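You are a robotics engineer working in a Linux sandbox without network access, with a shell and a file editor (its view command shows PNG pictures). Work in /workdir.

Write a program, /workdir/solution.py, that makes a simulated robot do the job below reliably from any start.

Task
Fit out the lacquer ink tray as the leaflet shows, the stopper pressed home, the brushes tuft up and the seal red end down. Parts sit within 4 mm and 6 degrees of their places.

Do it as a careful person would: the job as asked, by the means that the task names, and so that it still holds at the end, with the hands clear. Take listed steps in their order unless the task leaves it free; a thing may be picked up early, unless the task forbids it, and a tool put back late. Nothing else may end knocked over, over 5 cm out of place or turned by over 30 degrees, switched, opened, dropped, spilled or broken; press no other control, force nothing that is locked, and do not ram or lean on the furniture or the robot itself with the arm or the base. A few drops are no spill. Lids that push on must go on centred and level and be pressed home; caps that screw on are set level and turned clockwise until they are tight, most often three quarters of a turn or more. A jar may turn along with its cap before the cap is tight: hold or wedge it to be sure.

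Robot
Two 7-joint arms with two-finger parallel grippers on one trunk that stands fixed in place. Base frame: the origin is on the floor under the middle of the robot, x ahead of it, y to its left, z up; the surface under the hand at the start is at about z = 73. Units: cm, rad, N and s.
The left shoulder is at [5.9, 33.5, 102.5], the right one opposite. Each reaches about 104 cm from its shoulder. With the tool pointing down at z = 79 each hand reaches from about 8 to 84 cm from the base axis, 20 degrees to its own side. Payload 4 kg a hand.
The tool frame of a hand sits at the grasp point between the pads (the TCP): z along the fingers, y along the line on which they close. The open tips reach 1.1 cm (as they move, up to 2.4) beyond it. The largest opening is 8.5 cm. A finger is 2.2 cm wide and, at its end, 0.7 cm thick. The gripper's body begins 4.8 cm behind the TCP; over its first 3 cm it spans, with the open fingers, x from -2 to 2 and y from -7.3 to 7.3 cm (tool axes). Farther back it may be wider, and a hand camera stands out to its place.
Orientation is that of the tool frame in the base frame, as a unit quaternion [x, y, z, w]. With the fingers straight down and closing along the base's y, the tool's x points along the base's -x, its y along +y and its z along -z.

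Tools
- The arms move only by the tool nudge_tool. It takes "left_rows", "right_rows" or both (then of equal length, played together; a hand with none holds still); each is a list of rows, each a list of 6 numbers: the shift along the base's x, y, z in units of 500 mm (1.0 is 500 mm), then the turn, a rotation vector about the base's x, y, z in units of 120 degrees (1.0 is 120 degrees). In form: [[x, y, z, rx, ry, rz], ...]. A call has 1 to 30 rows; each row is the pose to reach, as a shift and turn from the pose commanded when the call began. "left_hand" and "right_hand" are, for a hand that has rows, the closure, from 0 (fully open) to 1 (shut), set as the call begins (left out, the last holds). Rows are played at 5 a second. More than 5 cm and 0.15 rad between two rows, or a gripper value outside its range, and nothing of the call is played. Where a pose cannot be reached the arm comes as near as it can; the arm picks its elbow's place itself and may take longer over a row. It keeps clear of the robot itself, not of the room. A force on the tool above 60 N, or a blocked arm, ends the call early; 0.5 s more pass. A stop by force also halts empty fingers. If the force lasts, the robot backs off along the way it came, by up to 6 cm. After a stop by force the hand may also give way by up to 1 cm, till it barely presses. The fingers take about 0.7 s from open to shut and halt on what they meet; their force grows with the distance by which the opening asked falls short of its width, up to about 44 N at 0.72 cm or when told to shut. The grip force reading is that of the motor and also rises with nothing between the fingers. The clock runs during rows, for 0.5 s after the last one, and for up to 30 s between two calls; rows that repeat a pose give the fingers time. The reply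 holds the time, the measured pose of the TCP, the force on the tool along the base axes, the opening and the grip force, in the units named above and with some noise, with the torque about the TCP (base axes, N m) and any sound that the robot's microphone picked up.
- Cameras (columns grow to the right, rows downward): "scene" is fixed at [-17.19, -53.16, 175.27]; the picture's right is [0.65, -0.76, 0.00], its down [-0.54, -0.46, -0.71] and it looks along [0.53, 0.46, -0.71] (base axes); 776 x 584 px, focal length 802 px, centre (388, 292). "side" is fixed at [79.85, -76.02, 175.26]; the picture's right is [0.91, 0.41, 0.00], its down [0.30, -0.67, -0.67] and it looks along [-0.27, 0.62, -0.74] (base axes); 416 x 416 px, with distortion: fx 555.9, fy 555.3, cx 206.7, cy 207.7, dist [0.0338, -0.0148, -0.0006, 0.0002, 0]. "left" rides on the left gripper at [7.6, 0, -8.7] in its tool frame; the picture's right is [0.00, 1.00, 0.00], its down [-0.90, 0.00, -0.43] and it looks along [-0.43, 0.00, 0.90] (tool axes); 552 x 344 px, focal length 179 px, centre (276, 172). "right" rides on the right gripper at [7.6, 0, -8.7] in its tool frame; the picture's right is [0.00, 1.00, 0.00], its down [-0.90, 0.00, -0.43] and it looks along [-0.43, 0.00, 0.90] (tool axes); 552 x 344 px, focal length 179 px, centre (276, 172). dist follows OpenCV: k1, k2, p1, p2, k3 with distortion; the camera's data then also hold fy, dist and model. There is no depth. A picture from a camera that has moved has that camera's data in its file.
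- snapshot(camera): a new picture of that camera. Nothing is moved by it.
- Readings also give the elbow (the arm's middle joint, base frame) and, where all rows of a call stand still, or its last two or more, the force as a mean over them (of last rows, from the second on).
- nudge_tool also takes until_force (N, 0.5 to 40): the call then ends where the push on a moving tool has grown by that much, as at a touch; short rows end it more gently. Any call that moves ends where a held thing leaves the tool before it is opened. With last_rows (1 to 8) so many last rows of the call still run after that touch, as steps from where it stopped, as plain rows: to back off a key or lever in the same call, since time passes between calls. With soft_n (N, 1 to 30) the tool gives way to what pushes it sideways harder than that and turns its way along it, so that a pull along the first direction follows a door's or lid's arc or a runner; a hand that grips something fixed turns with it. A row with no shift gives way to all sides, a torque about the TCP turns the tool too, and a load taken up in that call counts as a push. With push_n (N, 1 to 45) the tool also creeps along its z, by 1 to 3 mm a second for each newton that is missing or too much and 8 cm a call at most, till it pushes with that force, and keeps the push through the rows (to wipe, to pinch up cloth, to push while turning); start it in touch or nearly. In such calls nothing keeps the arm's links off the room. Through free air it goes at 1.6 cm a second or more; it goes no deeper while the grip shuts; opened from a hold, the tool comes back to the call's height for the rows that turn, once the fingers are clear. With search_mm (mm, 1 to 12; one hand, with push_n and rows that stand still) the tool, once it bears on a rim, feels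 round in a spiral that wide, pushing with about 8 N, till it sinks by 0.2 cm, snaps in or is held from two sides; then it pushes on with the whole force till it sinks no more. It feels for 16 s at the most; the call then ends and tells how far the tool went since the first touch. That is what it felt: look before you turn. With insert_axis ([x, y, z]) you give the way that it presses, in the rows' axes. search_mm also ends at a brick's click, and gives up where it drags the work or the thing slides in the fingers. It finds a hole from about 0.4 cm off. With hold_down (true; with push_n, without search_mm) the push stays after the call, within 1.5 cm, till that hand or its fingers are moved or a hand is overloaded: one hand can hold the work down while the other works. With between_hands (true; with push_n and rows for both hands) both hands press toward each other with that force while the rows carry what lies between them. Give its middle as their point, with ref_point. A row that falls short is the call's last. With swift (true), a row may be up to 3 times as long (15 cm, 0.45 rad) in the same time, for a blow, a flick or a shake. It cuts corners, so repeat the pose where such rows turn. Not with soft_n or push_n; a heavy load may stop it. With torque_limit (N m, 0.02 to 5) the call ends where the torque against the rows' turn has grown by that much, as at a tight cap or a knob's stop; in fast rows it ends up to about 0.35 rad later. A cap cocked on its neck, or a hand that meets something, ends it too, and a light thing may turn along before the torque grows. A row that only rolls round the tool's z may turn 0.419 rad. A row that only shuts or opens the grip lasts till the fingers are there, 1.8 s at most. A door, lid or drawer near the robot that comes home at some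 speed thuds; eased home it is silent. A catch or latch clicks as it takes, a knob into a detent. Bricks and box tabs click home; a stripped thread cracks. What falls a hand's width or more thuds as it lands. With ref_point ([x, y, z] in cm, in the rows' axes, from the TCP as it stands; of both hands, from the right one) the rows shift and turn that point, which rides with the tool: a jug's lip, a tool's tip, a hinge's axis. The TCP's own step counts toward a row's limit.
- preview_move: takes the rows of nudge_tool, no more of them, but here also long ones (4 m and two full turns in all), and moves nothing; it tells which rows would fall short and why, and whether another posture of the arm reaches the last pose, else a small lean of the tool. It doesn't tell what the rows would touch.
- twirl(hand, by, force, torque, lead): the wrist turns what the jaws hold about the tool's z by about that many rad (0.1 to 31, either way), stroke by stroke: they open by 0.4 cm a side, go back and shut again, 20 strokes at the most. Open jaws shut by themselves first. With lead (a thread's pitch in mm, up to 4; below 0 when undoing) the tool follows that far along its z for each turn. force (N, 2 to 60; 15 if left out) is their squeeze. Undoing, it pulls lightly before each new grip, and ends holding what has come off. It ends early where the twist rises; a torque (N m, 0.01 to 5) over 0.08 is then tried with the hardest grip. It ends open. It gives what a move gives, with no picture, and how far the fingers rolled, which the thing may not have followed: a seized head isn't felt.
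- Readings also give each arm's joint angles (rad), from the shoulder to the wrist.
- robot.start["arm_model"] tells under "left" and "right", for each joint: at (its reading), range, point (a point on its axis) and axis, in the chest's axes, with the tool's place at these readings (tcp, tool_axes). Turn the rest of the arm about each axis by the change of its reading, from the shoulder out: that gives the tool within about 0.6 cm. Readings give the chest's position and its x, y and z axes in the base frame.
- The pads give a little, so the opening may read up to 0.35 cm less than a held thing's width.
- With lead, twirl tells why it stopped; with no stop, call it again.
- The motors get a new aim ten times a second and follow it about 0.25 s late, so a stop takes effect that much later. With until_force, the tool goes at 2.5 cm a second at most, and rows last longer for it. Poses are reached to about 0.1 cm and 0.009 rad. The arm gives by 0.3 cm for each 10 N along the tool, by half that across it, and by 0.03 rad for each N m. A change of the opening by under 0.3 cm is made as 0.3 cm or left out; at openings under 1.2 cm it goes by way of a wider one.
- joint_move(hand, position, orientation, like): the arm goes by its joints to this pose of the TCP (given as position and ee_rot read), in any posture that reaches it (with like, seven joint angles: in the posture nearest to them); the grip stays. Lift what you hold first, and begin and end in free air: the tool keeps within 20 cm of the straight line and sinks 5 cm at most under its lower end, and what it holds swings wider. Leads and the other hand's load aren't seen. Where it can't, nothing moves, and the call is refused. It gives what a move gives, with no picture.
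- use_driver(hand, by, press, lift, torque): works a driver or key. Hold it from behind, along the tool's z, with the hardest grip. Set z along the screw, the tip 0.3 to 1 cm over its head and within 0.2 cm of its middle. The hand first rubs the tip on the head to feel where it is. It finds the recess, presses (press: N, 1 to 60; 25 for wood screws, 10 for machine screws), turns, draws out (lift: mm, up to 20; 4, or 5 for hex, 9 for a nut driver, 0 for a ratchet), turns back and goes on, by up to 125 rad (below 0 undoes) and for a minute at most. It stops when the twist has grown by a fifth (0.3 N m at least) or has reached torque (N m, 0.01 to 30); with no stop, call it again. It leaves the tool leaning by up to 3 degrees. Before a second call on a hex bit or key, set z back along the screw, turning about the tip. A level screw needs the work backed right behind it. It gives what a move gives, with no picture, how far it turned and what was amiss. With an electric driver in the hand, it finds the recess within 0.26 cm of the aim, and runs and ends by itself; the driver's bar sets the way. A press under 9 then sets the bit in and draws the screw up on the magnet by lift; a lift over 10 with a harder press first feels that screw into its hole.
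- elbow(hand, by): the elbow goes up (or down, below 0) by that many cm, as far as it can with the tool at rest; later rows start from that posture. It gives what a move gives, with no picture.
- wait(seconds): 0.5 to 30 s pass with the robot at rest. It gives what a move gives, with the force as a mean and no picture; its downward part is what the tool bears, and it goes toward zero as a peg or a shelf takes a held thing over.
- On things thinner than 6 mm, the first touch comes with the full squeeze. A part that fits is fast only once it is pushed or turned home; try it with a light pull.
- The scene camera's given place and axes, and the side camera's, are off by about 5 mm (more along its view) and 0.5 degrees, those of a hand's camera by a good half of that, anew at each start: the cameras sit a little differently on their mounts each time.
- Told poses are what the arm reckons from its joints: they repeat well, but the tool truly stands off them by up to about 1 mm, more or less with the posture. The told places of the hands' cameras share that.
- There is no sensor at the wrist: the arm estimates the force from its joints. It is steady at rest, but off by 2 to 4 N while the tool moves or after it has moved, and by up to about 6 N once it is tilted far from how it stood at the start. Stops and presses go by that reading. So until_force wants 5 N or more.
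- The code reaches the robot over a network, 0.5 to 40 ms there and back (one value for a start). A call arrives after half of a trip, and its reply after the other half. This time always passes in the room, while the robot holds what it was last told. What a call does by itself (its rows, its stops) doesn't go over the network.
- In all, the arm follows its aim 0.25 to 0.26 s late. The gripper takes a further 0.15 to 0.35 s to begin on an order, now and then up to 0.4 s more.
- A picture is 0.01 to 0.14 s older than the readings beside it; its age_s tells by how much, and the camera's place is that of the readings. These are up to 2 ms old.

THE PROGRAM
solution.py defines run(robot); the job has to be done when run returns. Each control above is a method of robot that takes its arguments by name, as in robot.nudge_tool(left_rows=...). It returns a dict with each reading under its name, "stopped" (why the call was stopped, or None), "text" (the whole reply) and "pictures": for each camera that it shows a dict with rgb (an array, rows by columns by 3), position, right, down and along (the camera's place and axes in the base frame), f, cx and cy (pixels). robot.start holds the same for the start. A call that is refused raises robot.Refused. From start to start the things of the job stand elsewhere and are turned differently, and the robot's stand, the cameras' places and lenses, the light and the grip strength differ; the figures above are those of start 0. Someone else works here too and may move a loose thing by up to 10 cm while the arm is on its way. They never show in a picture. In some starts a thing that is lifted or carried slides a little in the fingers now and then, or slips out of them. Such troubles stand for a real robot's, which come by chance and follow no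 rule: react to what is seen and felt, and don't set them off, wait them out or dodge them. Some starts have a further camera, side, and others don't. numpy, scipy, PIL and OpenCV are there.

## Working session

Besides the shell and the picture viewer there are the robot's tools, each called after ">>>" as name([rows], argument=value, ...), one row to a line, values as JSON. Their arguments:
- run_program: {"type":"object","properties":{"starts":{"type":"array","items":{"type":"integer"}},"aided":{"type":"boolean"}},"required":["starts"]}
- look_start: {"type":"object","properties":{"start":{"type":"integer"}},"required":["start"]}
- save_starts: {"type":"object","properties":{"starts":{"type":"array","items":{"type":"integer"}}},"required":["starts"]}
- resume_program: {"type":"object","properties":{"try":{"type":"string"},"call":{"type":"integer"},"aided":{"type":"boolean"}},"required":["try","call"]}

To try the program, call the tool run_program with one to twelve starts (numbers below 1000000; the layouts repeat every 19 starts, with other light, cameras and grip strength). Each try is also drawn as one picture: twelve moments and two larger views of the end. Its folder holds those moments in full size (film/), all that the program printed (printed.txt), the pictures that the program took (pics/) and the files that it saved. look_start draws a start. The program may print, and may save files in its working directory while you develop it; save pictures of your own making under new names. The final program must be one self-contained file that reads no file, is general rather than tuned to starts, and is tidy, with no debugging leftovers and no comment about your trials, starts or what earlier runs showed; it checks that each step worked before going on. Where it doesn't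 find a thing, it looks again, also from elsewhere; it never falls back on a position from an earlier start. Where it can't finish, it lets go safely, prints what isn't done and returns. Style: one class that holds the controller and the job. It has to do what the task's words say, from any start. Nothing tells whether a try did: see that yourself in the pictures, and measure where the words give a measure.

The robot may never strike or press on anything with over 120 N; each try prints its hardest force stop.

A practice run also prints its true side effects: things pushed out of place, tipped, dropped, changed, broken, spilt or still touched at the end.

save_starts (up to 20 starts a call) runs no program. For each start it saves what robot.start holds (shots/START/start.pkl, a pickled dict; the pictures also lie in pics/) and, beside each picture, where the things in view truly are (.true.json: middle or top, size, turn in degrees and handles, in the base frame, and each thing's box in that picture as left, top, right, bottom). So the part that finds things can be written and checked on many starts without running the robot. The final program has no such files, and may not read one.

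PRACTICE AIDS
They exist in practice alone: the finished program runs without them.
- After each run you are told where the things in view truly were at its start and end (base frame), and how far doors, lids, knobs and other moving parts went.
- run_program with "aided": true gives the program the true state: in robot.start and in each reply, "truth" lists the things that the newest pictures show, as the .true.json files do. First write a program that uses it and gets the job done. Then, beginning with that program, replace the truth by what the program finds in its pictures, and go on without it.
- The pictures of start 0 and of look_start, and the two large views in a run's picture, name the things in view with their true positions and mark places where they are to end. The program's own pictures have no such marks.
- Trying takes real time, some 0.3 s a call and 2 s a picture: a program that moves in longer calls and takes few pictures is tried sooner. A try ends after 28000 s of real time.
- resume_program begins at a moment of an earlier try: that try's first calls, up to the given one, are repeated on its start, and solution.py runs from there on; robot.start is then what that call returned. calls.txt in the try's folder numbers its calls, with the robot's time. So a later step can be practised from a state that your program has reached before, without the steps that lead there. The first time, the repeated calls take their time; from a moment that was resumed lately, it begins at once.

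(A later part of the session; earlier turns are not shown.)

```bash
cd /workdir && cat src/f_job.py | sed -n 470,912p
```

```text
            def examine(end, rows, columns):
                tools = frames[end][columns] @ grasps[rows] @ skews[end]
                cost, gaps, _ = fit_at(sites[end], tools, pinch.width, allowances[end])
                beyond = np.isinf(postures(hand, tools)[1] + postures(hand, shift(z=HOVER) @ tools)[1])
                return np.where(beyond, np.inf, cost), gaps, tools

            found = cheapest(own, ends, lambda *index: examine(*index)[0], best.cost if best else np.inf)
            if found:
                cost, row, columns = found
                _, (gap,), (tool,) = examine(0, [row], columns[:1])
                best = SimpleNamespace(cost=cost, hand=hand, tool=tool, gap=gap, pinch=pinch, grasp=grasps[row],
                                       target=target, allowance=allowance, skew=skew)
        return best

    def resting_places(self, name, slenderness=STOUT):
        """Poses on the bare board, well clear of all else, in which a part can be set down and is not too slender."""
        part, relief = self.parts[name], self.relief(without=name)
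        room = cv2.distanceTransform(np.uint8(abs(relief - plain(self.board[2, 3])) < 10), cv2.DIST_L2, 5)
        spot = RELIEF_ORIGIN + CELL * np.array(np.unravel_index(room.argmax(), room.shape))
        attitudes = {tuple(np.round((attitude @ twin)[2, :3], 1) + 0.0): attitude @ twin
                     for twin in (*part.twins, np.eye(4)) for attitude in part.attitudes}
        poses = [shift(*spot, self.board[2, 3]) @ turn("z", yaw) @ laid(part, attitude)
                 for attitude in attitudes.values() if abs(attitude[2, :3]) @ part.size < slenderness * part.size.min()
                 for yaw in range(0, 360, 45)]
        return [pose for pose in poses if headroom(relief, carry(pose, part.edges.points)) > -0.05]

    def plan(self, name, aside=False):
        """The next transfer of a part, if any: into its seat, or aside, to a place from which it is better to take."""
        source, seat, allowance = self.poses[name], self.seat(name), self.parts[name].allowance
        rolls = [turn("x", roll) for roll in (0, -8, 8, -16, 16)]
        directs = (self.transfer(name, source, seat, allowance, roll) for roll in rolls if not aside)
        direct = next(filter(None, directs), None)
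        if direct and (direct.cost < 6.5 or name in self.staged):
            return direct
        stages = []
        for place in self.resting_places(name):
            onward = self.transfer(name, place, seat, allowance)
            if onward or angle(place[2, :3], source[2, :3]) < 35:
                stages.append((onward.cost if onward else np.inf, place))
        stages.sort(key=lambda stage: stage[0])
        for skew in [turn("z", twist) for twist in (0, -20, 20, -35, 35)] + rolls[1:]:
            for cost, place in stages:
                if direct and direct.cost < cost + 1.5:
                    break
                first = self.transfer(name, source, place, GRAZE, skew)
                if first and not (direct and direct.cost < first.cost + 1.5):
                    return first
            if direct:
                break
        return direct

    def shoving(self, name):
        """The pose of the tool behind a part, and the way from there, for a push that makes it easy to take, if any."""
        part, pose, relief = self.parts[name], self.poses[name], self.relief(without=name)
        points, centre, site = carry(pose, part.edges.points), carry(pose, part.balance), site_of(relief, [])
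        level, narrowed = heights(relief, centre), widened(relief, -0.1)
        x, y = pose[:2, part.size.argmax()] if part.size.max() > 6.0 else self.board[:2, 0]
        fingers = np.array([upright(side, 0.0, 0.15, yaw, lean) @ shift(-0.7 * np.sign(lean), 0.0, -fingertip(0.0))
                            for side in (-0.8, -0.4, 0.0, 0.4, 0.8) for yaw in (0, 180) for lean in range(-45, 46, 15)])
        options = [(np.inf, None, None)]
        for heading in np.degrees(np.arctan2(y, x)) + np.arange(0, 360, 90):
            frame = shift(*centre[:2], level) @ turn("z", heading)
            starts = frame @ shift(y=carry(inverse(frame), points)[:, 1].min() - 0.7 - SHOVE_LEAD) @ fingers
            cramped, costs = np.min([self.discomfort(hand, starts) for hand in SIDE], 0), []
            for way in np.outer(np.arange(0.0, 16.0, SHOVE_LEAD), frame[:3, 1]):
                cramped[np.isinf(fit_at(site, shift(*way) @ starts, 0.0, 0.0)[0])] = np.inf
                if (cramped.min() == np.inf or headroom(narrowed, points + way) < -0.15
                        or heights(relief, centre + way + frame[:3, 1]) < level - 0.1):
                    break
                grasp = self.transfer(name, shift(*way) @ pose, shift(*way) @ pose) if way.any() else None
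                costs.append(grasp.cost + 0.3 * len(costs) if grasp else np.inf)
                options.append((max(costs[-2:]) + cramped.min(), starts[cramped.argmin()], way))
        cost, start, way = min(options, key=lambda option: option[0])
        return (self.choose(start[None], 0.0), way + SHOVE_LEAD * unit(way)) if cost < np.inf else None

    def hindrance(self, name):
        """The nearest loose part beside this one that is stout enough to be set aside."""
        points = carry(self.poses[name], self.parts[name].edges.points)
        gaps = {other: clearance(points, placed(self.poses[other], self.parts[other].solids)).min()
                for other in set(STEPS) - self.done - self.missing - {name}}
        for other in sorted(gaps, key=gaps.get):
            size = self.parts[other].size
            if gaps[other] < 4.0 and size.max() < STOUT * size.min() and self.plan(other, aside=True):
                return other
        raise RuntimeError("the fingers cannot take it where it lies")

    def placing(self, targets, allowance):
        """The best of these poses for the part as it is held, with the opening and the height for letting go."""
        part, relief, options = self.parts[self.held], self.relief(), []
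        for target in targets:
            tools = target @ part.symmetries @ inverse(self.hold)
            cost, gaps, drops = fit_at(site_of(relief, placed(target, part.solids)), tools, self.width, allowance)
            cost += self.discomfort(self.hand, tools)
            best = cost.argmin()
            options.append(SimpleNamespace(cost=cost[best], target=target, symmetry=part.symmetries[best],
                                           gap=gaps[best], drop=drops[best]))
        if not options or min(option.cost for option in options) == np.inf:
            raise RuntimeError("it cannot be set down as it is held")
        return min(options, key=lambda option: option.cost)

    # ---- handling

    def approach(self, name, aside):
        """Brings the open hand over a part, and plans anew until a look from there bears the plan out."""
        plan = self.plan(name, aside)
        for count in range(6):
            before = self.poses[name]
            if plan:
                self.use(plan.hand)
                self.travel(shift(z=HOVER) @ plan.tool, plan.gap)
                self.look()
                if not self.track(name):
                    self.missing.add(name)
            else:
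                self.make_room(name)
            if not plan or name in self.missing or apart(self.parts[name], before, self.poses[name]) > 0.8:
                self.locate(name)
                plan = self.plan(name, aside)
                continue
            self.resolve(name, CLEAR)
            plan = self.transfer(name, self.poses[name], plan.target, plan.allowance, plan.skew)
            plan = plan or self.plan(name, aside)
            if plan and plan.hand == self.hand and (count or self.at(shift(z=HOVER) @ plan.tool, 0.7, 0.1)):
                return plan
        raise RuntimeError("it does not stay in its place")

    def take(self, name, plan):
        """Grips a part as planned and lifts it a little."""
        above, width = shift(z=HOVER) @ plan.tool, plan.pinch.width
        if not self.at(above, 0.7, 0.1):
            self.travel(above, plan.gap)
        if abs(self.gap() - plan.gap) > 0.3:
            self.grip(plan.gap)
        self.trim(above, 0.2)
        idle = self.force()[2]
        if not self.glide(plan.tool, until_force=8.0) and self.force()[2] < idle + 6.0:
            self.trim(plan.tool, 0.14)
        if self.tool()[2, 3] > plan.tool[2, 3] + 0.25 or self.force()[2] > idle + 10.0:
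            raise RuntimeError("the fingers met something on their way down")
        off = difference(np.eye(4), inverse(self.tool()) @ plan.tool)
        self.since[name] = self.count
        self.missing.add(name)
        self.clasp(width - 0.35, width + 0.35 if plan.skew[0, 0] == 1 else plan.gap - 0.2)
        self.missing.discard(name)
        self.held, self.width = name, round(self.gap(), 1)
        self.hold = self.grasp = rigid(off * (1, 0, 1, 0, 1, 0)) @ inverse(plan.grasp)
        self.glide(shift(z=1.5) @ self.tool(), 0.8)
        if self.gap() > width + 0.1 and len(self.parts[name].symmetries) <= 4:
            raise RuntimeError("it sits askew in the fingers")

    def make_room(self, name):
        """Frees a part that the fingers cannot take: by a push, or else by setting aside what hems it in."""
        push = self.shoving(name)
        if push:
            self.shove(name, *push)
        else:
            other = self.hindrance(name)
            self.locate(other)
            self.move(other, aside=True)

    def shove(self, name, start, way):
        """Pushes a part along the ground with the shut fingers, lengthwise or sideways, to where it has more room."""
        self.travel(shift(z=HOVER) @ start, 0.0)
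        self.trim(shift(z=HOVER) @ start, 0.2)
        self.since[name] = self.count
        if not self.glide(start, until_force=8.0):
            self.glide(shift(*way) @ start, 0.5, until_force=8.0)
            self.put(name, shift(*self.tool()[:3, 3] - start[:3, 3] - SHOVE_LEAD * unit(way)) @ self.poses[name])
            self.glide(shift(*-SHOVE_LEAD * unit(way)) @ self.tool())
        self.glide(shift(z=HOVER) @ self.tool())

    def clasp(self, least, most):
        """Shuts the fingers, and opens them again unless they halt between these openings."""
        gap, self.plumb = self.gap(), -self.tool()[2, :3]
        self.grip(0.0)
        if not least < self.gap() < most:
            self.grip(gap)
            raise RuntimeError("the fingers did not close on it")

    def meeting(self, name, taker):
        """Where to hold the part for the other hand, and the grasp with which that can take it and seat it."""
        part, seat = self.parts[name], self.seat(name)
        width = part.pinches[0].width
        grasps = np.array([shift(x, 0.0, part.size[2] + fingertip(width) - 1.0) @ DOWN @ turn("z", flip)
                           for x in np.arange(-4.0, 4.1, 0.5) for flip in (0, 180)])
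        cost = fit_at(site_of(self.relief(), placed(seat, part.solids)), seat @ grasps, width, 0.0)[0]
        cost += self.discomfort(taker, seat @ grasps) + part.heft * abs(grasps[:, 0, 3])
        giver = placed(inverse(self.hold), gripper_solids(PASSING_GAP))
        points = np.vstack(gripper_points(PASSING_GAP)[1:])
        cost += [np.inf if clearance(carry(grasp, points), giver).min() < 1.5 else 0.0 for grasp in grasps]
        poses = np.array([shift(x, 0.0, 99.0) @ turn("z", yaw) @ turn("x", roll)
                          for x in (45.0, 55.0) for yaw in range(0, 360, 15) for roll in (-45, 45)])
        tools = poses @ inverse(self.hold)
        cost = cost + self.discomfort(taker, poses[:, None] @ grasps)
        cost += (self.discomfort(self.hand, tools) + 20 * SIDE[self.hand] * tools[:, 1, 2])[:, None]
        if cost.min() == np.inf:
            raise RuntimeError("the other hand cannot take it")
        place, grasp = np.unravel_index(cost.argmin(), cost.shape)
        return tools[place], grasps[grasp]

    def pass_over(self, name):
        """Passes a part that is held by its top and bottom to the other hand, which takes it by its sides."""
        giver, (taker,) = self.hand, set(SIDE) - {self.hand}
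        place, grasp = self.meeting(name, taker)
        self.travel(place)
        self.sight_load(self.look())
        tool, width = self.poses[name] @ grasp, self.parts[name].pinches[0].width
        self.hand, self.held, keeper = taker, None, giver
        try:
            self.travel(tool @ shift(z=-10.0), PASSING_GAP)
            self.glide(tool, until_force=8.0)
            self.trim(tool, 0.14)
            self.clasp(width - 0.35, width + 0.35)
            off = difference(np.eye(4), inverse(self.tool()) @ tool)
            self.hold = self.grasp = rigid(off * (1, 0, 1, 0, 1, 0)) @ inverse(grasp)
            self.hand, self.width, keeper = giver, round(self.gap(), 1), taker
            self.grip(PASSING_GAP)
        finally:
            self.glide(self.tool() @ shift(z=-10.0))
            self.use(keeper)
            self.held = name

    def sight_load(self, view, touched=False):
        """Corrects the held part's pose by this view."""
        part, pose, sights = self.parts[self.held], view.tool @ self.grasp, self.sights(self.held, [view])
        pads = carry(view.tool, np.array([0.0, 0.0, fingertip(self.width) - 0.8]))
        if pose[2, 2] * part.size[2] > 10.0:
            pose, leave = footed(view, part, pose, touched), 0.01
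        else:
            pose, leave = slipped(sights[0], part, pose, pads, self.plumb, touched), 0.06
        stiffness = springs([leave, 0.05, leave, 0.4, 0.05 if part.tall else 2.0, 0.4], view.tool[:3, :3])
        self.put(self.held, align(sights, part, pose, stiffness, (3, 2, 2), about=carry(inverse(pose), pads)))
        self.grasp, self.hold = inverse(view.tool) @ pose, inverse(view.tool) @ self.poses[self.held]

    def gain(self, name, view, poses):
        """How much better this view bears out the second pose than the first, for a thing with all that is in it."""
        totals = np.zeros((2, 4))
        for each in (name, *self.riders(name)):
            sights, place = self.sights(each, [view]), inverse(self.poses[name]) @ self.poses[each]
            totals += [judge(sights, self.parts[each], pose @ place) for pose in poses]
        return quality(totals[1], trust=12.0) - quality(totals[0], trust=12.0)

    def sight_seat(self, name, view):
        """A part's seat as this view shows it. The noted pose of its host is corrected as well."""
        part = self.parts[name]
        host, pose, sights = self.parts[part.host], self.poses[part.host], self.sights(part.host, [view])
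        moved = polish(sights, host, pose, leeway(host, 0.4) * (1, 1, 0.03, 0.03, 0.03, 1), rounds=6)
        stiffness = springs([0.3, 0.3, 0.05, 0.25, 0.25, 2.0])
        rivals = [align(sights, host, each, stiffness, (3, 2, 2), about=part.seat[:3, 3])
                  for each in (pose, flat(moved, pose[2, 3]))]
        fits = [quality(judge(sights, host, rival), trust=12.0) for rival in rivals]
        if max(fits) < GLIMPSED:
            self.missing.update((part.host, "tray"))
            raise RuntimeError(f"the {part.host} is not in its place")
        seen = rivals[int(fits[1] > fits[0] + 0.05 and self.gain(part.host, view, rivals) > 0.02)]
        self.put(part.host, flat(seen, pose[2, 3]))
        return seen @ part.seat

    def insert(self, name):
        """Sets the held part into its seat: aims by sight, then lowers it by touch until it is in its guides.

        The foot of a tall part is first seen from where it shows clear of its hole. Sight leaves open how far off
        that foot is; a touch on the rim tells that, too.
        """
        part, placing = self.parts[name], self.placing([self.seat(name)], self.parts[name].allowance + 0.5)
        seat, across = self.seat(name), np.eye(4)

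        def aim(height):
            return shift(z=height) @ across @ seat @ placing.symmetry @ inverse(self.hold)

        self.travel(aim(part.depth + 2.5))
        ray = (self.tool() @ (self.cameras[self.hand] - self.hold))[:3, 3]
        standoff = np.clip(0.5 + part.tall * (part.size[0] + 0.2) * ray[2] / np.hypot(*ray[:2]), 0.8, 2.2)
        for count, (x, y) in enumerate(PROBES):
            for height in (0.3,) if count else (standoff, 0.3):
                view = self.look()
                self.sight_load(view, touched=count > 0)
                seat = self.sight_seat(name, view)
                across = shift(*(flat(view.tool, 0.0)[:3, :2] @ (x, y)))
                self.trim(aim(part.depth + height), min(height / 5, 0.16))
            site = site_of(self.relief(), placed(seat, part.solids))
            _, gap, drop = fit_at(site, aim(0.0)[None], self.width, 9.0)[:, 0]
            touched = self.glide(aim(min(drop, part.allowance) or -0.6), 0.5, until_force=6.0)
            height = self.tool()[2, 3] - aim(0.0)[2, 3]
            if not touched or height < part.snug or part.depth <= 0.5 and count >= 2:
                return self.release(gap)
            if part.tall or height > part.depth + 0.25:
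                way = capped(ray) if part.tall else np.array([0.0, 0.0, 1.0])
                self.grasp = self.hold = shift(*(part.depth - height) * way @ self.tool()[:3, :3]) @ self.hold
            self.glide(shift(z=standoff) @ self.tool())
        self.missing.update((part.host, "tray"))
        raise RuntimeError("it does not go in")

    def set_down(self, places):
        """Sets the held part down on the board, at the best of these places."""
        placing = self.placing(places, 0.8)
        tool = placing.target @ placing.symmetry
        self.travel(shift(z=2.0) @ tool @ inverse(self.hold))
        self.sight_load(self.look())
        self.trim(shift(z=1.0) @ tool @ inverse(self.hold), 0.3)
        self.glide(shift(z=placing.drop or -1.2) @ tool @ inverse(self.hold), 0.5, until_force=6.0)
        self.release(placing.gap)

    def release(self, gap):
        self.since[self.held], self.held = self.count, None
        self.grip(gap)
        self.glide(shift(z=HOVER + 0.5) @ self.tool())

    def let_go(self):
        """Frees the hand after a step went wrong. A held part goes onto the bare board, or else straight down."""
        with contextlib.suppress(RuntimeError):
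            self.glide(shift(z=2.0 if self.held else HOVER) @ self.tool())
            if self.held:
                self.set_down(self.resting_places(self.held, np.inf))
        with contextlib.suppress(RuntimeError):
            if self.held:
                self.glide(shift(z=-20.0) @ self.tool(), until_force=6.0)
                self.release(self.width + 1.0)

    def press(self, name):
        """Presses a part home with the shut fingers in small steps that keep the push straight, then eases off."""
        top = carry(self.poses[name], np.r_[0.0, 0.0, self.parts[name].size[2]])
        tools = np.array([upright(*top, yaw) @ shift(z=-fingertip(0.0)) for yaw in range(0, 360, 15)])
        tool = self.choose(tools, fit_at(site_of(self.relief(without=name), []), tools, 0.0, 0.0)[0])
        self.travel(shift(z=1.5) @ tool, 0.0)
        self.trim(shift(z=0.8) @ tool, 0.12)
        idle = self.force()
        self.glide(shift(z=-0.6) @ tool, 0.5, until_force=7.0)
        spot, way, home = self.tool()[:3, 3], np.zeros(3), False
        for _ in range(18):
            push, snapped = self.force() - idle, "snap" in self.reading["text"]
            if home or push[2] > PRESS_FORCE or self.tool()[2, 3] < tool[2, 3] - 0.9:
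                break
            step = np.r_[(spot - self.tool()[:3, 3] + SIDEWAYS_GIVE * push)[:2], -0.2]
            self.play([shift(*step) @ self.tool()] * 3)
            way, home = way + step, snapped
        self.glide(shift(*-way + (0.0, 0.0, 0.3)) @ self.tool(), 0.2)
        self.glide(shift(z=HOVER + 1.0) @ self.tool())
        if not home and push[2] < PRESS_FORCE:
            raise RuntimeError("it does not take the push")

    def misfit(self, name, pose, seat):
        """How far a part at this pose is from a seat, where 1 is as far as it may be."""
        part = self.parts[name]
        points = np.array([np.zeros(3), part.middle * (0, 0, 1)])
        off = np.linalg.norm(carry(pose, points) - carry(seat, points), axis=1).max()
        if len(part.symmetries) > 4:
            return max(off / 0.4, angle(pose[:3, 2], seat[:3, 2]) / 6)
        turns = [np.linalg.norm(difference(seat, pose @ symmetry)[3:]) for symmetry in part.symmetries]
        return max(off / 0.4, np.degrees(min(turns)) / 6)

    def near_seat(self, name):
        return name != "tray" and self.misfit(name, self.poses[name], self.seat(name)) < 1.2

    def seated(self, name, view):
        """Whether this view shows a part in its seat, the right way round."""
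        part, seat = self.parts[name], self.sight_seat(name, view)
        sights = self.sights(name, [view])
        floors = plain(seat[2, 3]), self.floors(name)[1]
        snug = polish(sights, part, seat, np.array([part.play, part.play, 0.001, 0.001, 0.001, 0.001]) / 2, rounds=6)
        beside = seat @ rigid(np.outer(np.arange(-4.0, 4.1, 0.5), np.eye(6)[part.size[:2].argmax()]))
        loose = polish(sights, part, fittest(sights, part, rested(part, beside, floors)), leeway(part, 0.4), floors)
        rivals = [align(sights, part, snug, springs([part.play, part.play, 0.04, 0.3, 0.3, 2.0]), (3, 2, 2)),
                  align(sights, part, loose, springs([0.2] * 3 + [3] * 3), (2, 2))]
        fits = [quality(judge(sights, part, rival)) for rival in rivals]
        pose = rivals[int(fits[1] > fits[0] + (0.15 if part.tall else 0.05))]
        twin, clear = likeliest(sights, part, pose)
        pose = twin if clear else pose
        if max(fits) < GLIMPSED or self.misfit(name, pose, seat) > 0.8:
            return False
        self.put(name, pose)
        return True

    def sits(self, name, view):
        """Whether a part is in its seat. A brush may lean along the view, so it is looked at from the side too."""
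        return self.seated(name, view) and ("brush" not in name or self.seated(name, self.peek(name, [view])))

    def stays(self, name):
        """Whether a part that was seated still is. A look that says no is checked from another side."""
        view = self.peek(name)
        return self.seated(name, view) or self.seated(name, self.peek(name, [view]))

    # ---- the leaflet's steps

    def move(self, name, aside=False):
        """Takes a part to its seat, or to the bare board, aside or for a new grip. Returns whether it is seated."""
        plan = self.approach(name, aside)
        self.take(name, plan)
        if plan.pinch.passing:
            self.pass_over(name)
        elif np.linalg.norm((plan.target - self.seat(name))[:3, 3]) > 1.5:
            self.set_down([plan.target])
            self.staged.add(name)
            return False
        self.insert(name)
        return self.sits(name, self.look())

    def attempt(self, name):
        """One go at a step, or a second look at one that is done. Returns whether the part is then in its seat."""
        for host in ("tray", self.parts[name].host):
            if host in self.missing:
                self.locate(host)
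        if name in self.done and self.stays(name):
            return True
        self.done.discard(name)
        self.locate(name)
        if not (self.near_seat(name) and self.sits(name, self.views[-1]) or self.move(name)):
            return False
        if name == "stopper":
            self.press(name)
            return self.seated(name, self.peek(name))
        return True

    def fit(self, name):
        """Brings a part into its seat, trying again where that goes wrong."""
        trouble = "it does not stay in its seat"
        for _ in range(8):
            try:
                if self.attempt(name):
                    self.done.add(name)
                    self.handicaps = dict.fromkeys(SIDE, 0.0)
                    return
            except (RuntimeError, ValueError) as error:
                trouble = error
                self.let_go()
        raise RuntimeError(f"{name}: {trouble}")

    def run(self):
        try:
            self.survey()
            for name in STEPS:
                self.fit(name)
        except RuntimeError as error:
            print(f"Stopped ({error}).")
        with contextlib.suppress(RuntimeError):
            self.park()
        undone = [name for name in dict.fromkeys(STEPS) if name not in self.done]
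        print("Not done: " + ", ".join(undone) if undone else "The ink tray is fitted out.")


def run(robot):
    InkTrayJob(robot).run()
```

```bash
cd /workdir && cat src/b_models.py; cat t_end.py
```

```text
# ------------------------------------------------------------------------------------- models
# The tray's frame has its origin on the board under the tray's middle, x to the right and y away
# from the robot. A part's frame has its origin under the part's middle.

TABLE_HEIGHT, BOARD, FLOOR, WALL, CONTENTS = 73.0, 0.9, 0.6, 2.0, 3.2
SLOT_X, SLOT_Y = -2.4, 2.5
HOLE_DEPTH = 2.7

# How each material looks beside the board: its brightness, redness and yellowness (all logarithmic),
# and the spreads of its brightness, saturation and hue.
COLOURS = {
    "other": (0.0, 0.1, 0.1, 0.9, 0.35, 0.3),
    "board": (0.0, 0.14, 0.19, 0.22, 0.04, 0.016),
    "table": (0.5, 0.09, 0.21, 0.25, 0.06, 0.018),
    "paper": (0.5, 0.01, 0.0, 0.4, 0.08, 0.05),
    "gripper": (-0.65, 0.01, -0.01, 0.6, 0.07, 0.08),
    "lacquer": (-1.0, 0.11, 0.01, 0.45, 0.16, 0.08),
    "red lacquer": (-0.46, 0.87, 0.09, 0.3, 0.2, 0.05),
    "beech": (0.0, 0.26, 0.39, 0.28, 0.06, 0.02),
    "paulownia": (0.18, 0.1, 0.215, 0.36, 0.06, 0.022),
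    "stone": (-0.45, 0.14, -0.09, 0.45, 0.04, 0.055),
    "wood": (0.1, 0.25, 0.36, 0.5, 0.075, 0.022),
    "white": (0.38, 0.001, 0.015, 0.42, 0.05, 0.05),
    "paste": (-0.59, 1.0, 0.04, 0.25, 0.12, 0.05),
    "cobalt": (-0.25, -0.22, -0.45, 0.25, 0.13, 0.05),
    "copper": (-0.11, 0.49, 0.38, 0.42, 0.15, 0.045),
    "hole": (-1.6, 0.3, 0.15, 0.35, 0.17, 0.12),
    "brass": (-0.18, 0.22, 0.72, 0.45, 0.22, 0.05),
    "vermilion": (-0.25, 0.84, 0.25, 0.35, 0.2, 0.11),
    "walnut": (-0.45, 0.25, 0.19, 0.38, 0.11, 0.04),
    "ebony": (-0.8, 0.12, 0.135, 0.4, 0.13, 0.045),
    "horn": (-0.85, 0.1, 0.1, 0.45, 0.1, 0.05),
    "jade": (0.05, -0.21, 0.24, 0.28, 0.05, 0.055),
    "bamboo": (0.05, 0.2, 0.47, 0.25, 0.06, 0.022),
}
MATERIALS = list(COLOURS)
# Backgrounds that can pass for a material when they are in shadow or mirror the room.
LOOK_ALIKES = {"paulownia": ["table", "paper"], "ebony": ["board", "lacquer", "walnut"],
               "horn": ["board", "lacquer", "walnut"]}
BOARD_COLOUR = -1.15, 0.26, 0.25
RACK_BASE = block(17.0, 3.0, (0.0, 0.4), "beech", (23.0, 14.0))
# The strokes of the two gold characters on the ink stick, each from one x and y to another.
INSCRIPTION = [(0.03, 1.8, 0.03, 0.4), (-0.45, 1.5, 0.57, 1.5), (-0.65, 1.08, 0.7, 1.08),
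               (-0.38, 1.72, -0.6, 1.33), (-0.05, 0.98, -0.63, 0.5), (0.1, 0.98, 0.68, 0.5),
               (0.03, -0.62, 0.03, -1.9), (-0.48, -0.62, -0.48, -1.0), (0.52, -0.62, 0.52, -1.0),
               (-0.48, -0.62, 0.52, -0.62), (-0.48, -0.98, 0.52, -0.98), (-0.52, -1.15, 0.55, -1.15),
               (-0.65, -1.33, 0.68, -1.33), (-0.6, -1.53, 0.63, -1.53), (-0.52, -1.72, 0.55, -1.72),
               (-0.65, -1.92, 0.68, -1.92)]
# The floor of the inkstone's well is dark along its walls.
WELL_SHADE = [(-2.2, 2.6, -2.2, 4.6), (-2.2, 4.6, 2.2, 4.6), (2.2, 4.6, 2.2, 2.6)]
CLUTTER = box((-80.0, -40.0), (-16.0, 44.0), (0.0, 7.0), "other")
FINGER_SHADE = box((-1.1, 1.1), (-0.7, 0.7), (-6.0, 2.3), "gripper")
# The edges of the open gripper that show best in its camera, in the tool's frame.
GRIPPER_OUTLINE = wire_model([(-0.87, 4.2, 0.98, -0.88, 4.18, -2.16), (-0.93, 4.22, -2.6, -1.02, 4.28, -2.66),
                              (1.2, 4.35, -0.22, 1.18, 4.37, -2.54), (1.23, 4.84, 0.2, 1.25, 4.84, -2.4),
                              (1.22, 4.52, -2.74, 1.17, 4.89, -2.71), (0.82, 5.52, -1.33, 0.8, 5.54, -2.31),
                              (0.82, 5.98, -3.18, 0.82, 6.51, -3.38), (1.33, 7.24, -4.39, 1.36, 6.97, -6.3),
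                              (1.68, 3.02, -4.83, 1.73, 2.24, -5.75), (0.82, 1.84, -5.08, 0.86, 2.15, -5.32),
                              (1.08, 0.69, -4.89, 1.09, 1.23, -4.88)])


def tray_solids():
    """The floor, the walls, and the linings that have the slots for the dividers."""
    height, slot = (FLOOR, WALL - 0.05), 0.35
    solids = [box((-9.3, 9.3), (-9.5, 9.5), (0.0, FLOOR), "lacquer"),
              box((-8.6, 8.6), (-8.8, 8.8), (0.1, FLOOR + 0.002), "red lacquer")]
    solids += [box(xs, (-9.5, 9.5), height, "lacquer") for xs in ((-9.3, -8.9), (8.5, 9.3))]
    solids += [box((-9.3, 9.3), ys, height, "lacquer") for ys in ((-9.5, -9.1), (9.1, 9.5))]
    solids.append(box((4.1, 4.5), (-8.7, 8.7), height, "lacquer"))
    for ys in ((-9.2, -8.7), (8.7, 9.2)):
        solids += [box(xs, ys, height, "lacquer") for xs in ((-8.5, SLOT_X - slot), (SLOT_X + slot, 8.5))]
    for xs in ((-9.0, -8.5), (3.7, 4.2)):
        solids += [box(xs, ys, height, "lacquer") for ys in ((-9.2, SLOT_Y - slot), (SLOT_Y + slot, 9.2))]
    return solids


def fixture_solids():
    """The board's rack, cleats and stopper block."""
    solids = [block(17.0, 3.0, (0.0, 3.2), "beech", (23.0, 14.0)),
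              block(1.8, 1.8, (0.0, 1.2), "beech", (-27.6, 15.0))]
    solids += [block(4.0, 0.6, (0.0, 0.8), "beech", (-17.0, y)) for y in (8.5, 13.5)]
    solids += [block(2.4, 0.4, (0.0, 0.5), "beech", (x * reach, y + side))
               for y, reach in ((14.0, 4.5), (18.0, 7.1)) for x in (-1, 1) for side in (-0.55, 0.55)]
    return solids


def ground_solids():
    """The board, the table, and the room that the leaflet takes."""
    return [box((-33.0, 33.0), (-12.0, 20.0), (-BOARD, 0.0), "board"),
            box((-80.0, 39.0), (-16.0, 44.0), (-4.0, -BOARD), "table"),
            wedge((-21.0, 21.0), [(22.1, -BOARD), (41.5, -BOARD), (38.0, 25.6), (37.2, 25.6)], "paper")]


def gripper_solids(gap):
    """The gripper and the wrist in the tool's frame; the two pads come first."""
    tip, half = fingertip(gap), gap / 2
    outline = [(-1.1, tip - 3.75), (1.1, tip - 3.75), (1.1, tip - 0.4), (0.7, tip), (-0.7, tip), (-1.1, tip - 0.4)]
    knuckle = (5.9 + 0.16 * gap, -5.8 - 0.3 * gap)
    finger = [prism(*([(x, y, z) for x, z in outline] for y in (half + 0.7, half)), "gripper"),
              box((-0.8, 0.8), (half + 0.7, half + 1.3), (tip - 4.2, tip - 0.6), "gripper"),
              wedge((-1.4, 1.4), [(half + 0.1, tip - 4.9), (half + 3.0, tip - 4.9), (half + 2.9, tip - 3.7),
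                                  (half + 1.2, tip - 2.9), (half + 0.1, tip - 3.7)], "gripper"),
              wedge((-1.95, 1.95), [(0.6, -9.0), (knuckle[0], knuckle[1] - 1.0), (knuckle[0], knuckle[1] + 0.5),
                                    (half + 2.9, tip - 4.2), (half + 0.1, tip - 3.9), (0.6, -5.5)], "gripper")]
    pairs = zip(finger, placed(turn("z", 180), finger))
    return [solid for pair in pairs for solid in pair] + [
        prism([(-3.1, -4.2, -9.5), (3.1, -4.2, -9.5), (3.1, 4.2, -9.5), (-3.1, 4.2, -9.5)],
              [(-2.0, -3.2, -4.8), (2.0, -3.2, -4.8), (2.0, 3.2, -4.8), (-2.0, 3.2, -4.8)], "gripper"),
        drum(3.9, (-24.0, -9.5), "gripper"), drum(5.2, (-37.0, -24.0), "gripper"),
        box((3.7, 9.5), (-1.3, 1.3), (-11.8, -7.7), "gripper"),
        box((3.0, 7.4), (-4.6, 4.6), (-16.0, -13.5), "gripper"),
        box((-5.6, -3.1), (-1.5, 1.5), (-11.3, -7.8), "gripper")]


def fingertip(gap):
    """How far the fingers reach beyond the tool's point at this opening."""
    return np.sqrt(5.71 ** 2 - (gap / 2 - 0.49) ** 2) - 3.2


def pinch(width, xs, zs, frame=np.eye(4), span=(-30.0, 30.0), passing=False):
    """Two sides of a part that the pads can take, closing along the frame's y.

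    They bear on the rectangle of xs and zs, and must themselves stay within the span of z.
    A passing hold serves only to offer the part to the other hand.
    """
    return SimpleNamespace(width=width, xs=xs, zs=zs, frame=frame, span=span, passing=passing)


def mark(strokes, blur, reach, profile, colour):
    """The telltale for a pattern of strokes on a part's top, which shows as a change toward this colour.

    The profile gives the height of that top at some values of y.
    """
    xs, ys = np.meshgrid(*(np.linspace(-half, half, 2 * round(1.5 * half / blur) + 1) for half in reach))
    points = np.dstack([xs, ys, np.interp(ys, list(profile), list(profile.values()))])
    ink = np.vstack([np.linspace(stroke[:2], stroke[2:], 30) for stroke in strokes])
    distances = np.linalg.norm(points[..., None, :2] - ink, axis=-1).min(-1)
    pattern = np.exp(-(distances / blur) ** 2 / 2)
    return functools.partial(mark_score, SimpleNamespace(points=points, pattern=pattern, colour=np.array(colour)))


def kit():
    """The tray and its parts, in the order in which they are looked for.

    A part has its seat in the frame of its host and goes in by its depth, with some play; a tall one stands in a
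    hole. It is in its guides once less than snug is left of that way, and the fingers may leave it the last
    allowance. It is the same after 1 / turns of a full turn, and can lie in any of its attitudes, the usual one
    first. It is easily taken for its twins; its telltale scores each of them, and is seen best from its aspects.
    The fingers should take it near its balance point, the more so the greater its heft.
    """
    def part(solids, host, seat, depth, turns, pinches, attitudes=(), twins=(), aspects=((0, 0, 1), (0, 0, -1)),
             telltale=None, heft=0.15, balance=None, play=0.08, spacing=0.3):
        model = model_of(solids, spacing)
        centre = model.middle if balance is None else np.array([0.0, 0.0, balance])
        return SimpleNamespace(
            **vars(model), host=host, seat=seat, depth=depth, allowance=min(depth - 0.5, 0.9),
            tall=depth > 2.0, snug=depth - 0.65 if depth > 2.0 else min(0.45, 0.55 * depth), play=play,
            pinches=pinches, heft=heft, balance=centre,
            symmetries=np.array([turn("z", 360 * k / turns) for k in range(turns)]), attitudes=attitudes or [erect],
            twins=[shift(*centre) @ twin @ shift(*-centre) for twin in twins], aspects=unit(np.array(aspects, float)),
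            telltale=telltale or functools.partial(shape_score, model))

    def divider(length, notch_at, bridge, seat, turns):
        solids = [box((-length / 2, notch_at - 0.36), (-0.29, 0.29), (0.0, 1.4), "paulownia"),
                  box((notch_at + 0.36, length / 2), (-0.29, 0.29), (0.0, 1.4), "paulownia"),
                  block(0.74, 0.58, bridge, "paulownia", (notch_at, 0.0))]
        notch = functools.partial(notch_score, model_of(solids, 0.3), np.array([notch_at, 0.0, 1.4 - np.mean(bridge)]))
        pinches = [pinch(0.6, (-length / 2, length / 2), (0.0, 1.4))]
        pinches += [pinch(1.4, (x, x), (-0.29, 0.29), shift(z=0.7) @ turn("x", 90), passing=True) for x in (-4.6, 4.6)]
        return part(solids, "tray", seat, 1.4, turns, pinches, [erect, turn("x", 90)],
                    flips[1:2] if turns == 2 else flips, around[::2], notch, heft=0.3)

    def dish(floor, inner, zs, material, seat_x, turns, **more):
        walls = [box(xs, (-5.28, 5.28), zs, material) for xs in ((-2.77, -inner[0]), (inner[0], 2.77))]
        walls += [box((-inner[0], inner[0]), ys, zs, material) for ys in ((-5.28, -inner[1]), (inner[1], 5.28))]
        return part([floor, *walls], "tray", shift(seat_x, -3.25, FLOOR), 1.4, turns,
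                    [pinch(5.58, (-5.28, 5.28), (0.0, zs[1]), across)], spacing=0.4, **more)

    def brush(radius, ferrule, belly, length, material, seat_y):
        solids = [drum((radius - 0.1, radius), (0.0, 0.1), material), drum(radius, (0.1, ferrule), material),
                  drum(radius, (ferrule, ferrule + 1.5), "horn"), drum(radius, (ferrule + 1.5, belly), "white"),
                  drum((radius, 0.08), (belly, length), "white")]
        return part(solids, "stand", shift(0, seat_y, 3.6 - HOLE_DEPTH), HOLE_DEPTH, 24,
                    [pinch(2 * radius, (0.0, 0.0), (0.0, ferrule), span=(0.0, ferrule))], [erect, turn("y", 90)],
                    aspects=around, balance=6.0, spacing=0.45)

    erect, across, flips = np.eye(4), turn("z", 90), [turn(axis, 180) for axis in "zxy"]
    around = [(0, 1, 0), (1, 0, 0), (0, -1, 0), (-1, 0, 0)]
    basin = wedge((-2.2, 2.2), [(-4.7, 0.0), (4.7, 0.0), (4.7, 1.3), (1.7, 2.2), (-4.7, 2.2)], "stone")
    well = mark(WELL_SHADE, 0.9, (1.9, 4.3), {1.7: 2.2, 4.7: 1.3}, (-1, 0, 0))
    inscription = mark(INSCRIPTION, 0.08, (0.9, 2.3), {0.0: 1.49}, (1, -0.33, 0.33))
    spout = placed(shift(1.66, 0.0, 2.22) @ turn("y", 40), [drum((0.22, 0.17), (0.0, 1.38), "copper")])
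    holes = [block(1.7, 1.7, (3.59, 3.603), "hole", (0.0, -6.3))]
    holes += [drum(radius, (3.59, 3.603), "hole", (0.0, y)) for radius, y in ((0.63, 6.3), (0.53, 2.1), (0.43, -2.1))]
    return {
        "tray": part(tray_solids(), None, None, 0.0, 1, [], spacing=0.7),
        "stand": part([block(3.76, 17.0, (0.0, 3.6), "walnut"), *holes], "tray", shift(6.5, 0, FLOOR), 1.4, 1,
                      [pinch(3.8, (-8.5, 8.5), (0.0, 3.6), across)], twins=flips[:1], heft=0.5, spacing=0.4),
        "inkstone": dish(basin, (2.2, 4.7), (0.0, 2.48), "stone", 0.8, 1, twins=flips[:1], telltale=well, heft=1.2),
        "rest": dish(block(5.54, 10.56, (0.0, 1.9), "wood"), (1.25, 4.37), (1.9, 2.38), "wood", -5.6, 2, heft=0.5),
        "pot": part([drum(2.6, (0.1, 1.4), "white"), drum(2.3, (0.0, 0.1), "white"), drum(2.1, (1.3, 1.403), "paste"),
                     *hoop(2.1, 2.6, (1.4, 2.47), "white")], "tray", shift(-5.6, 5.75, FLOOR), 1.4, 24,
                    [pinch(5.2, (0.0, 0.0), (0.1, 2.47))], heft=0.5, play=0.3),
        "lid": part([drum((1.9, 2.05), (0.0, 0.5), "white"), drum(2.6, (0.5, 0.8), "cobalt"),
                     drum((2.6, 0.73), (0.8, 1.28), "cobalt"), drum(0.73, (1.28, 2.5), "white")],
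                    "pot", shift(z=1.97), 0.5, 24, [pinch(1.48, (0.0, 0.0), (1.3, 2.5), span=(1.35, 30.0))], heft=0.5),
        "dropper": part([drum(2.5, (0.0, 2.15), "copper"), drum((2.45, 0.8), (2.15, 2.5), "copper"),
                         drum(0.8, (2.5, 3.5), "copper"), drum(0.4, (3.49, 3.503), "hole"), *spout],
                        "tray", shift(0.8, 5.75, FLOOR), 1.4, 1,
                        [pinch(1.56, (0.0, 0.0), (2.5, 3.5), turn("z", yaw), (2.6, 30.0)) for yaw in (-22.5, 22.5)],
                        twins=[turn("z", yaw) for yaw in range(2, 360, 2)], aspects=[(-1, 0, 2)],
                        telltale=functools.partial(shape_score, model_of(spout, 0.12)),
                        heft=0.5, balance=2.0, play=0.4, spacing=0.25),
        "seal": part([block(1.58, 1.58, (0.003, 6.2), "jade"), block(1.5, 1.5, (0.0, 0.03), "paste")],
                     "stand", shift(0, -6.3, 3.6 - HOLE_DEPTH), HOLE_DEPTH, 4, [pinch(1.6, (-0.8, 0.8), (0.0, 6.2))],
                     [erect, turn("y", 90)], flips[1:2], spacing=0.25),
        "ink stick": part([block(2.18, 8.38, (0.0, 1.49), "vermilion")], "rest", shift(z=1.9), 0.5, 1,
                          [pinch(2.2, (-4.19, 4.19), (0.0, 1.49), across),
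                           pinch(1.5, (-4.19, 4.19), (-1.09, 1.09), shift(z=0.745) @ across @ turn("x", 90))],
                          [erect, turn("y", 90), turn("x", 90)], flips, [(0, 0, 1)], inscription, heft=0.3),
        "bamboo brush": brush(0.6, 13.5, 16.7, 19.1, "bamboo", 6.3),
        "black brush": brush(0.5, 12.4, 14.9, 17.4, "ebony", 2.1),
        "red brush": brush(0.4, 11.45, 13.85, 15.7, "vermilion", -2.1),
        "long divider": divider(17.98, SLOT_Y, (0.7, 1.4), shift(SLOT_X, 0, FLOOR) @ turn("z", 90), 1),
        "short divider": divider(12.78, 0.0, (0.0, 0.7), shift(SLOT_X, SLOT_Y, FLOOR), 2),
        "stopper": part([drum((0.28, 0.35), (0.0, 0.12), "brass"), drum(0.35, (0.12, 0.8), "brass"),
                         drum(0.75, (0.8, 1.02), "brass"), drum((0.38, 0.65), (1.02, 1.55), "brass"),
                         drum(0.65, (1.55, 2.38), "brass")], "dropper", shift(z=2.7), 0.8, 24,
                        [pinch(1.3, (0.0, 0.0), (1.55, 2.3), span=(1.05, 30.0)),
                         pinch(2.38, (0.0, 0.0), (0.0, 0.0), shift(z=1.19) @ turn("x", 90)),
                         pinch(1.5, (0.0, 0.0), (0.9, 0.9), span=(-30.0, 1.9))],
                        [turn("y", -94), erect, flips[1]], aspects=around, balance=1.7, spacing=0.14),
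    }
from replay import *
import sys
EXP={'short divider':('tray',2.5,2.4),'long divider':('tray',0,2.4),'inkstone':('tray',-3.25,-.8),'rest':('tray',-3.25,5.6),'ink stick':('tray',-3.25,5.6),'pot':('tray',5.75,5.6),'lid':('tray',5.75,5.6),'dropper':('tray',5.75,-.8),'stopper':('tray',5.75,-.8),'stand':('tray',0,-6.5),'bamboo brush':('tray',6.3,-6.5),'black brush':('tray',2.1,-6.5),'red brush':('tray',-2.1,-6.5),'seal':('tray',-6.3,-6.5)}
for d in sorted(glob.glob('/workdir/runs/'+sys.argv[1]+'/states.pkl')):
    S=pickle.load(open(d,'rb')); T=S[-1]['truth']
    if not T: continue
    t=T['tray']; a=np.radians(t['yaw']+90); R=np.array([[np.cos(a),-np.sin(a)],[np.sin(a),np.cos(a)]])
    out=[]
    for n,(h,x,y) in EXP.items():
        o=R.T@(np.array(T[n]['centre'][:2])-t['centre'][:2])-(x,y)
        if np.hypot(*o)>0.2 or T[n]['tilt']>1: out.append('%s %.2f,%.2f t%d'%(n.split()[0],*o,T[n]['tilt']))
    print(d.split('/')[-2],' | '.join(out))
```

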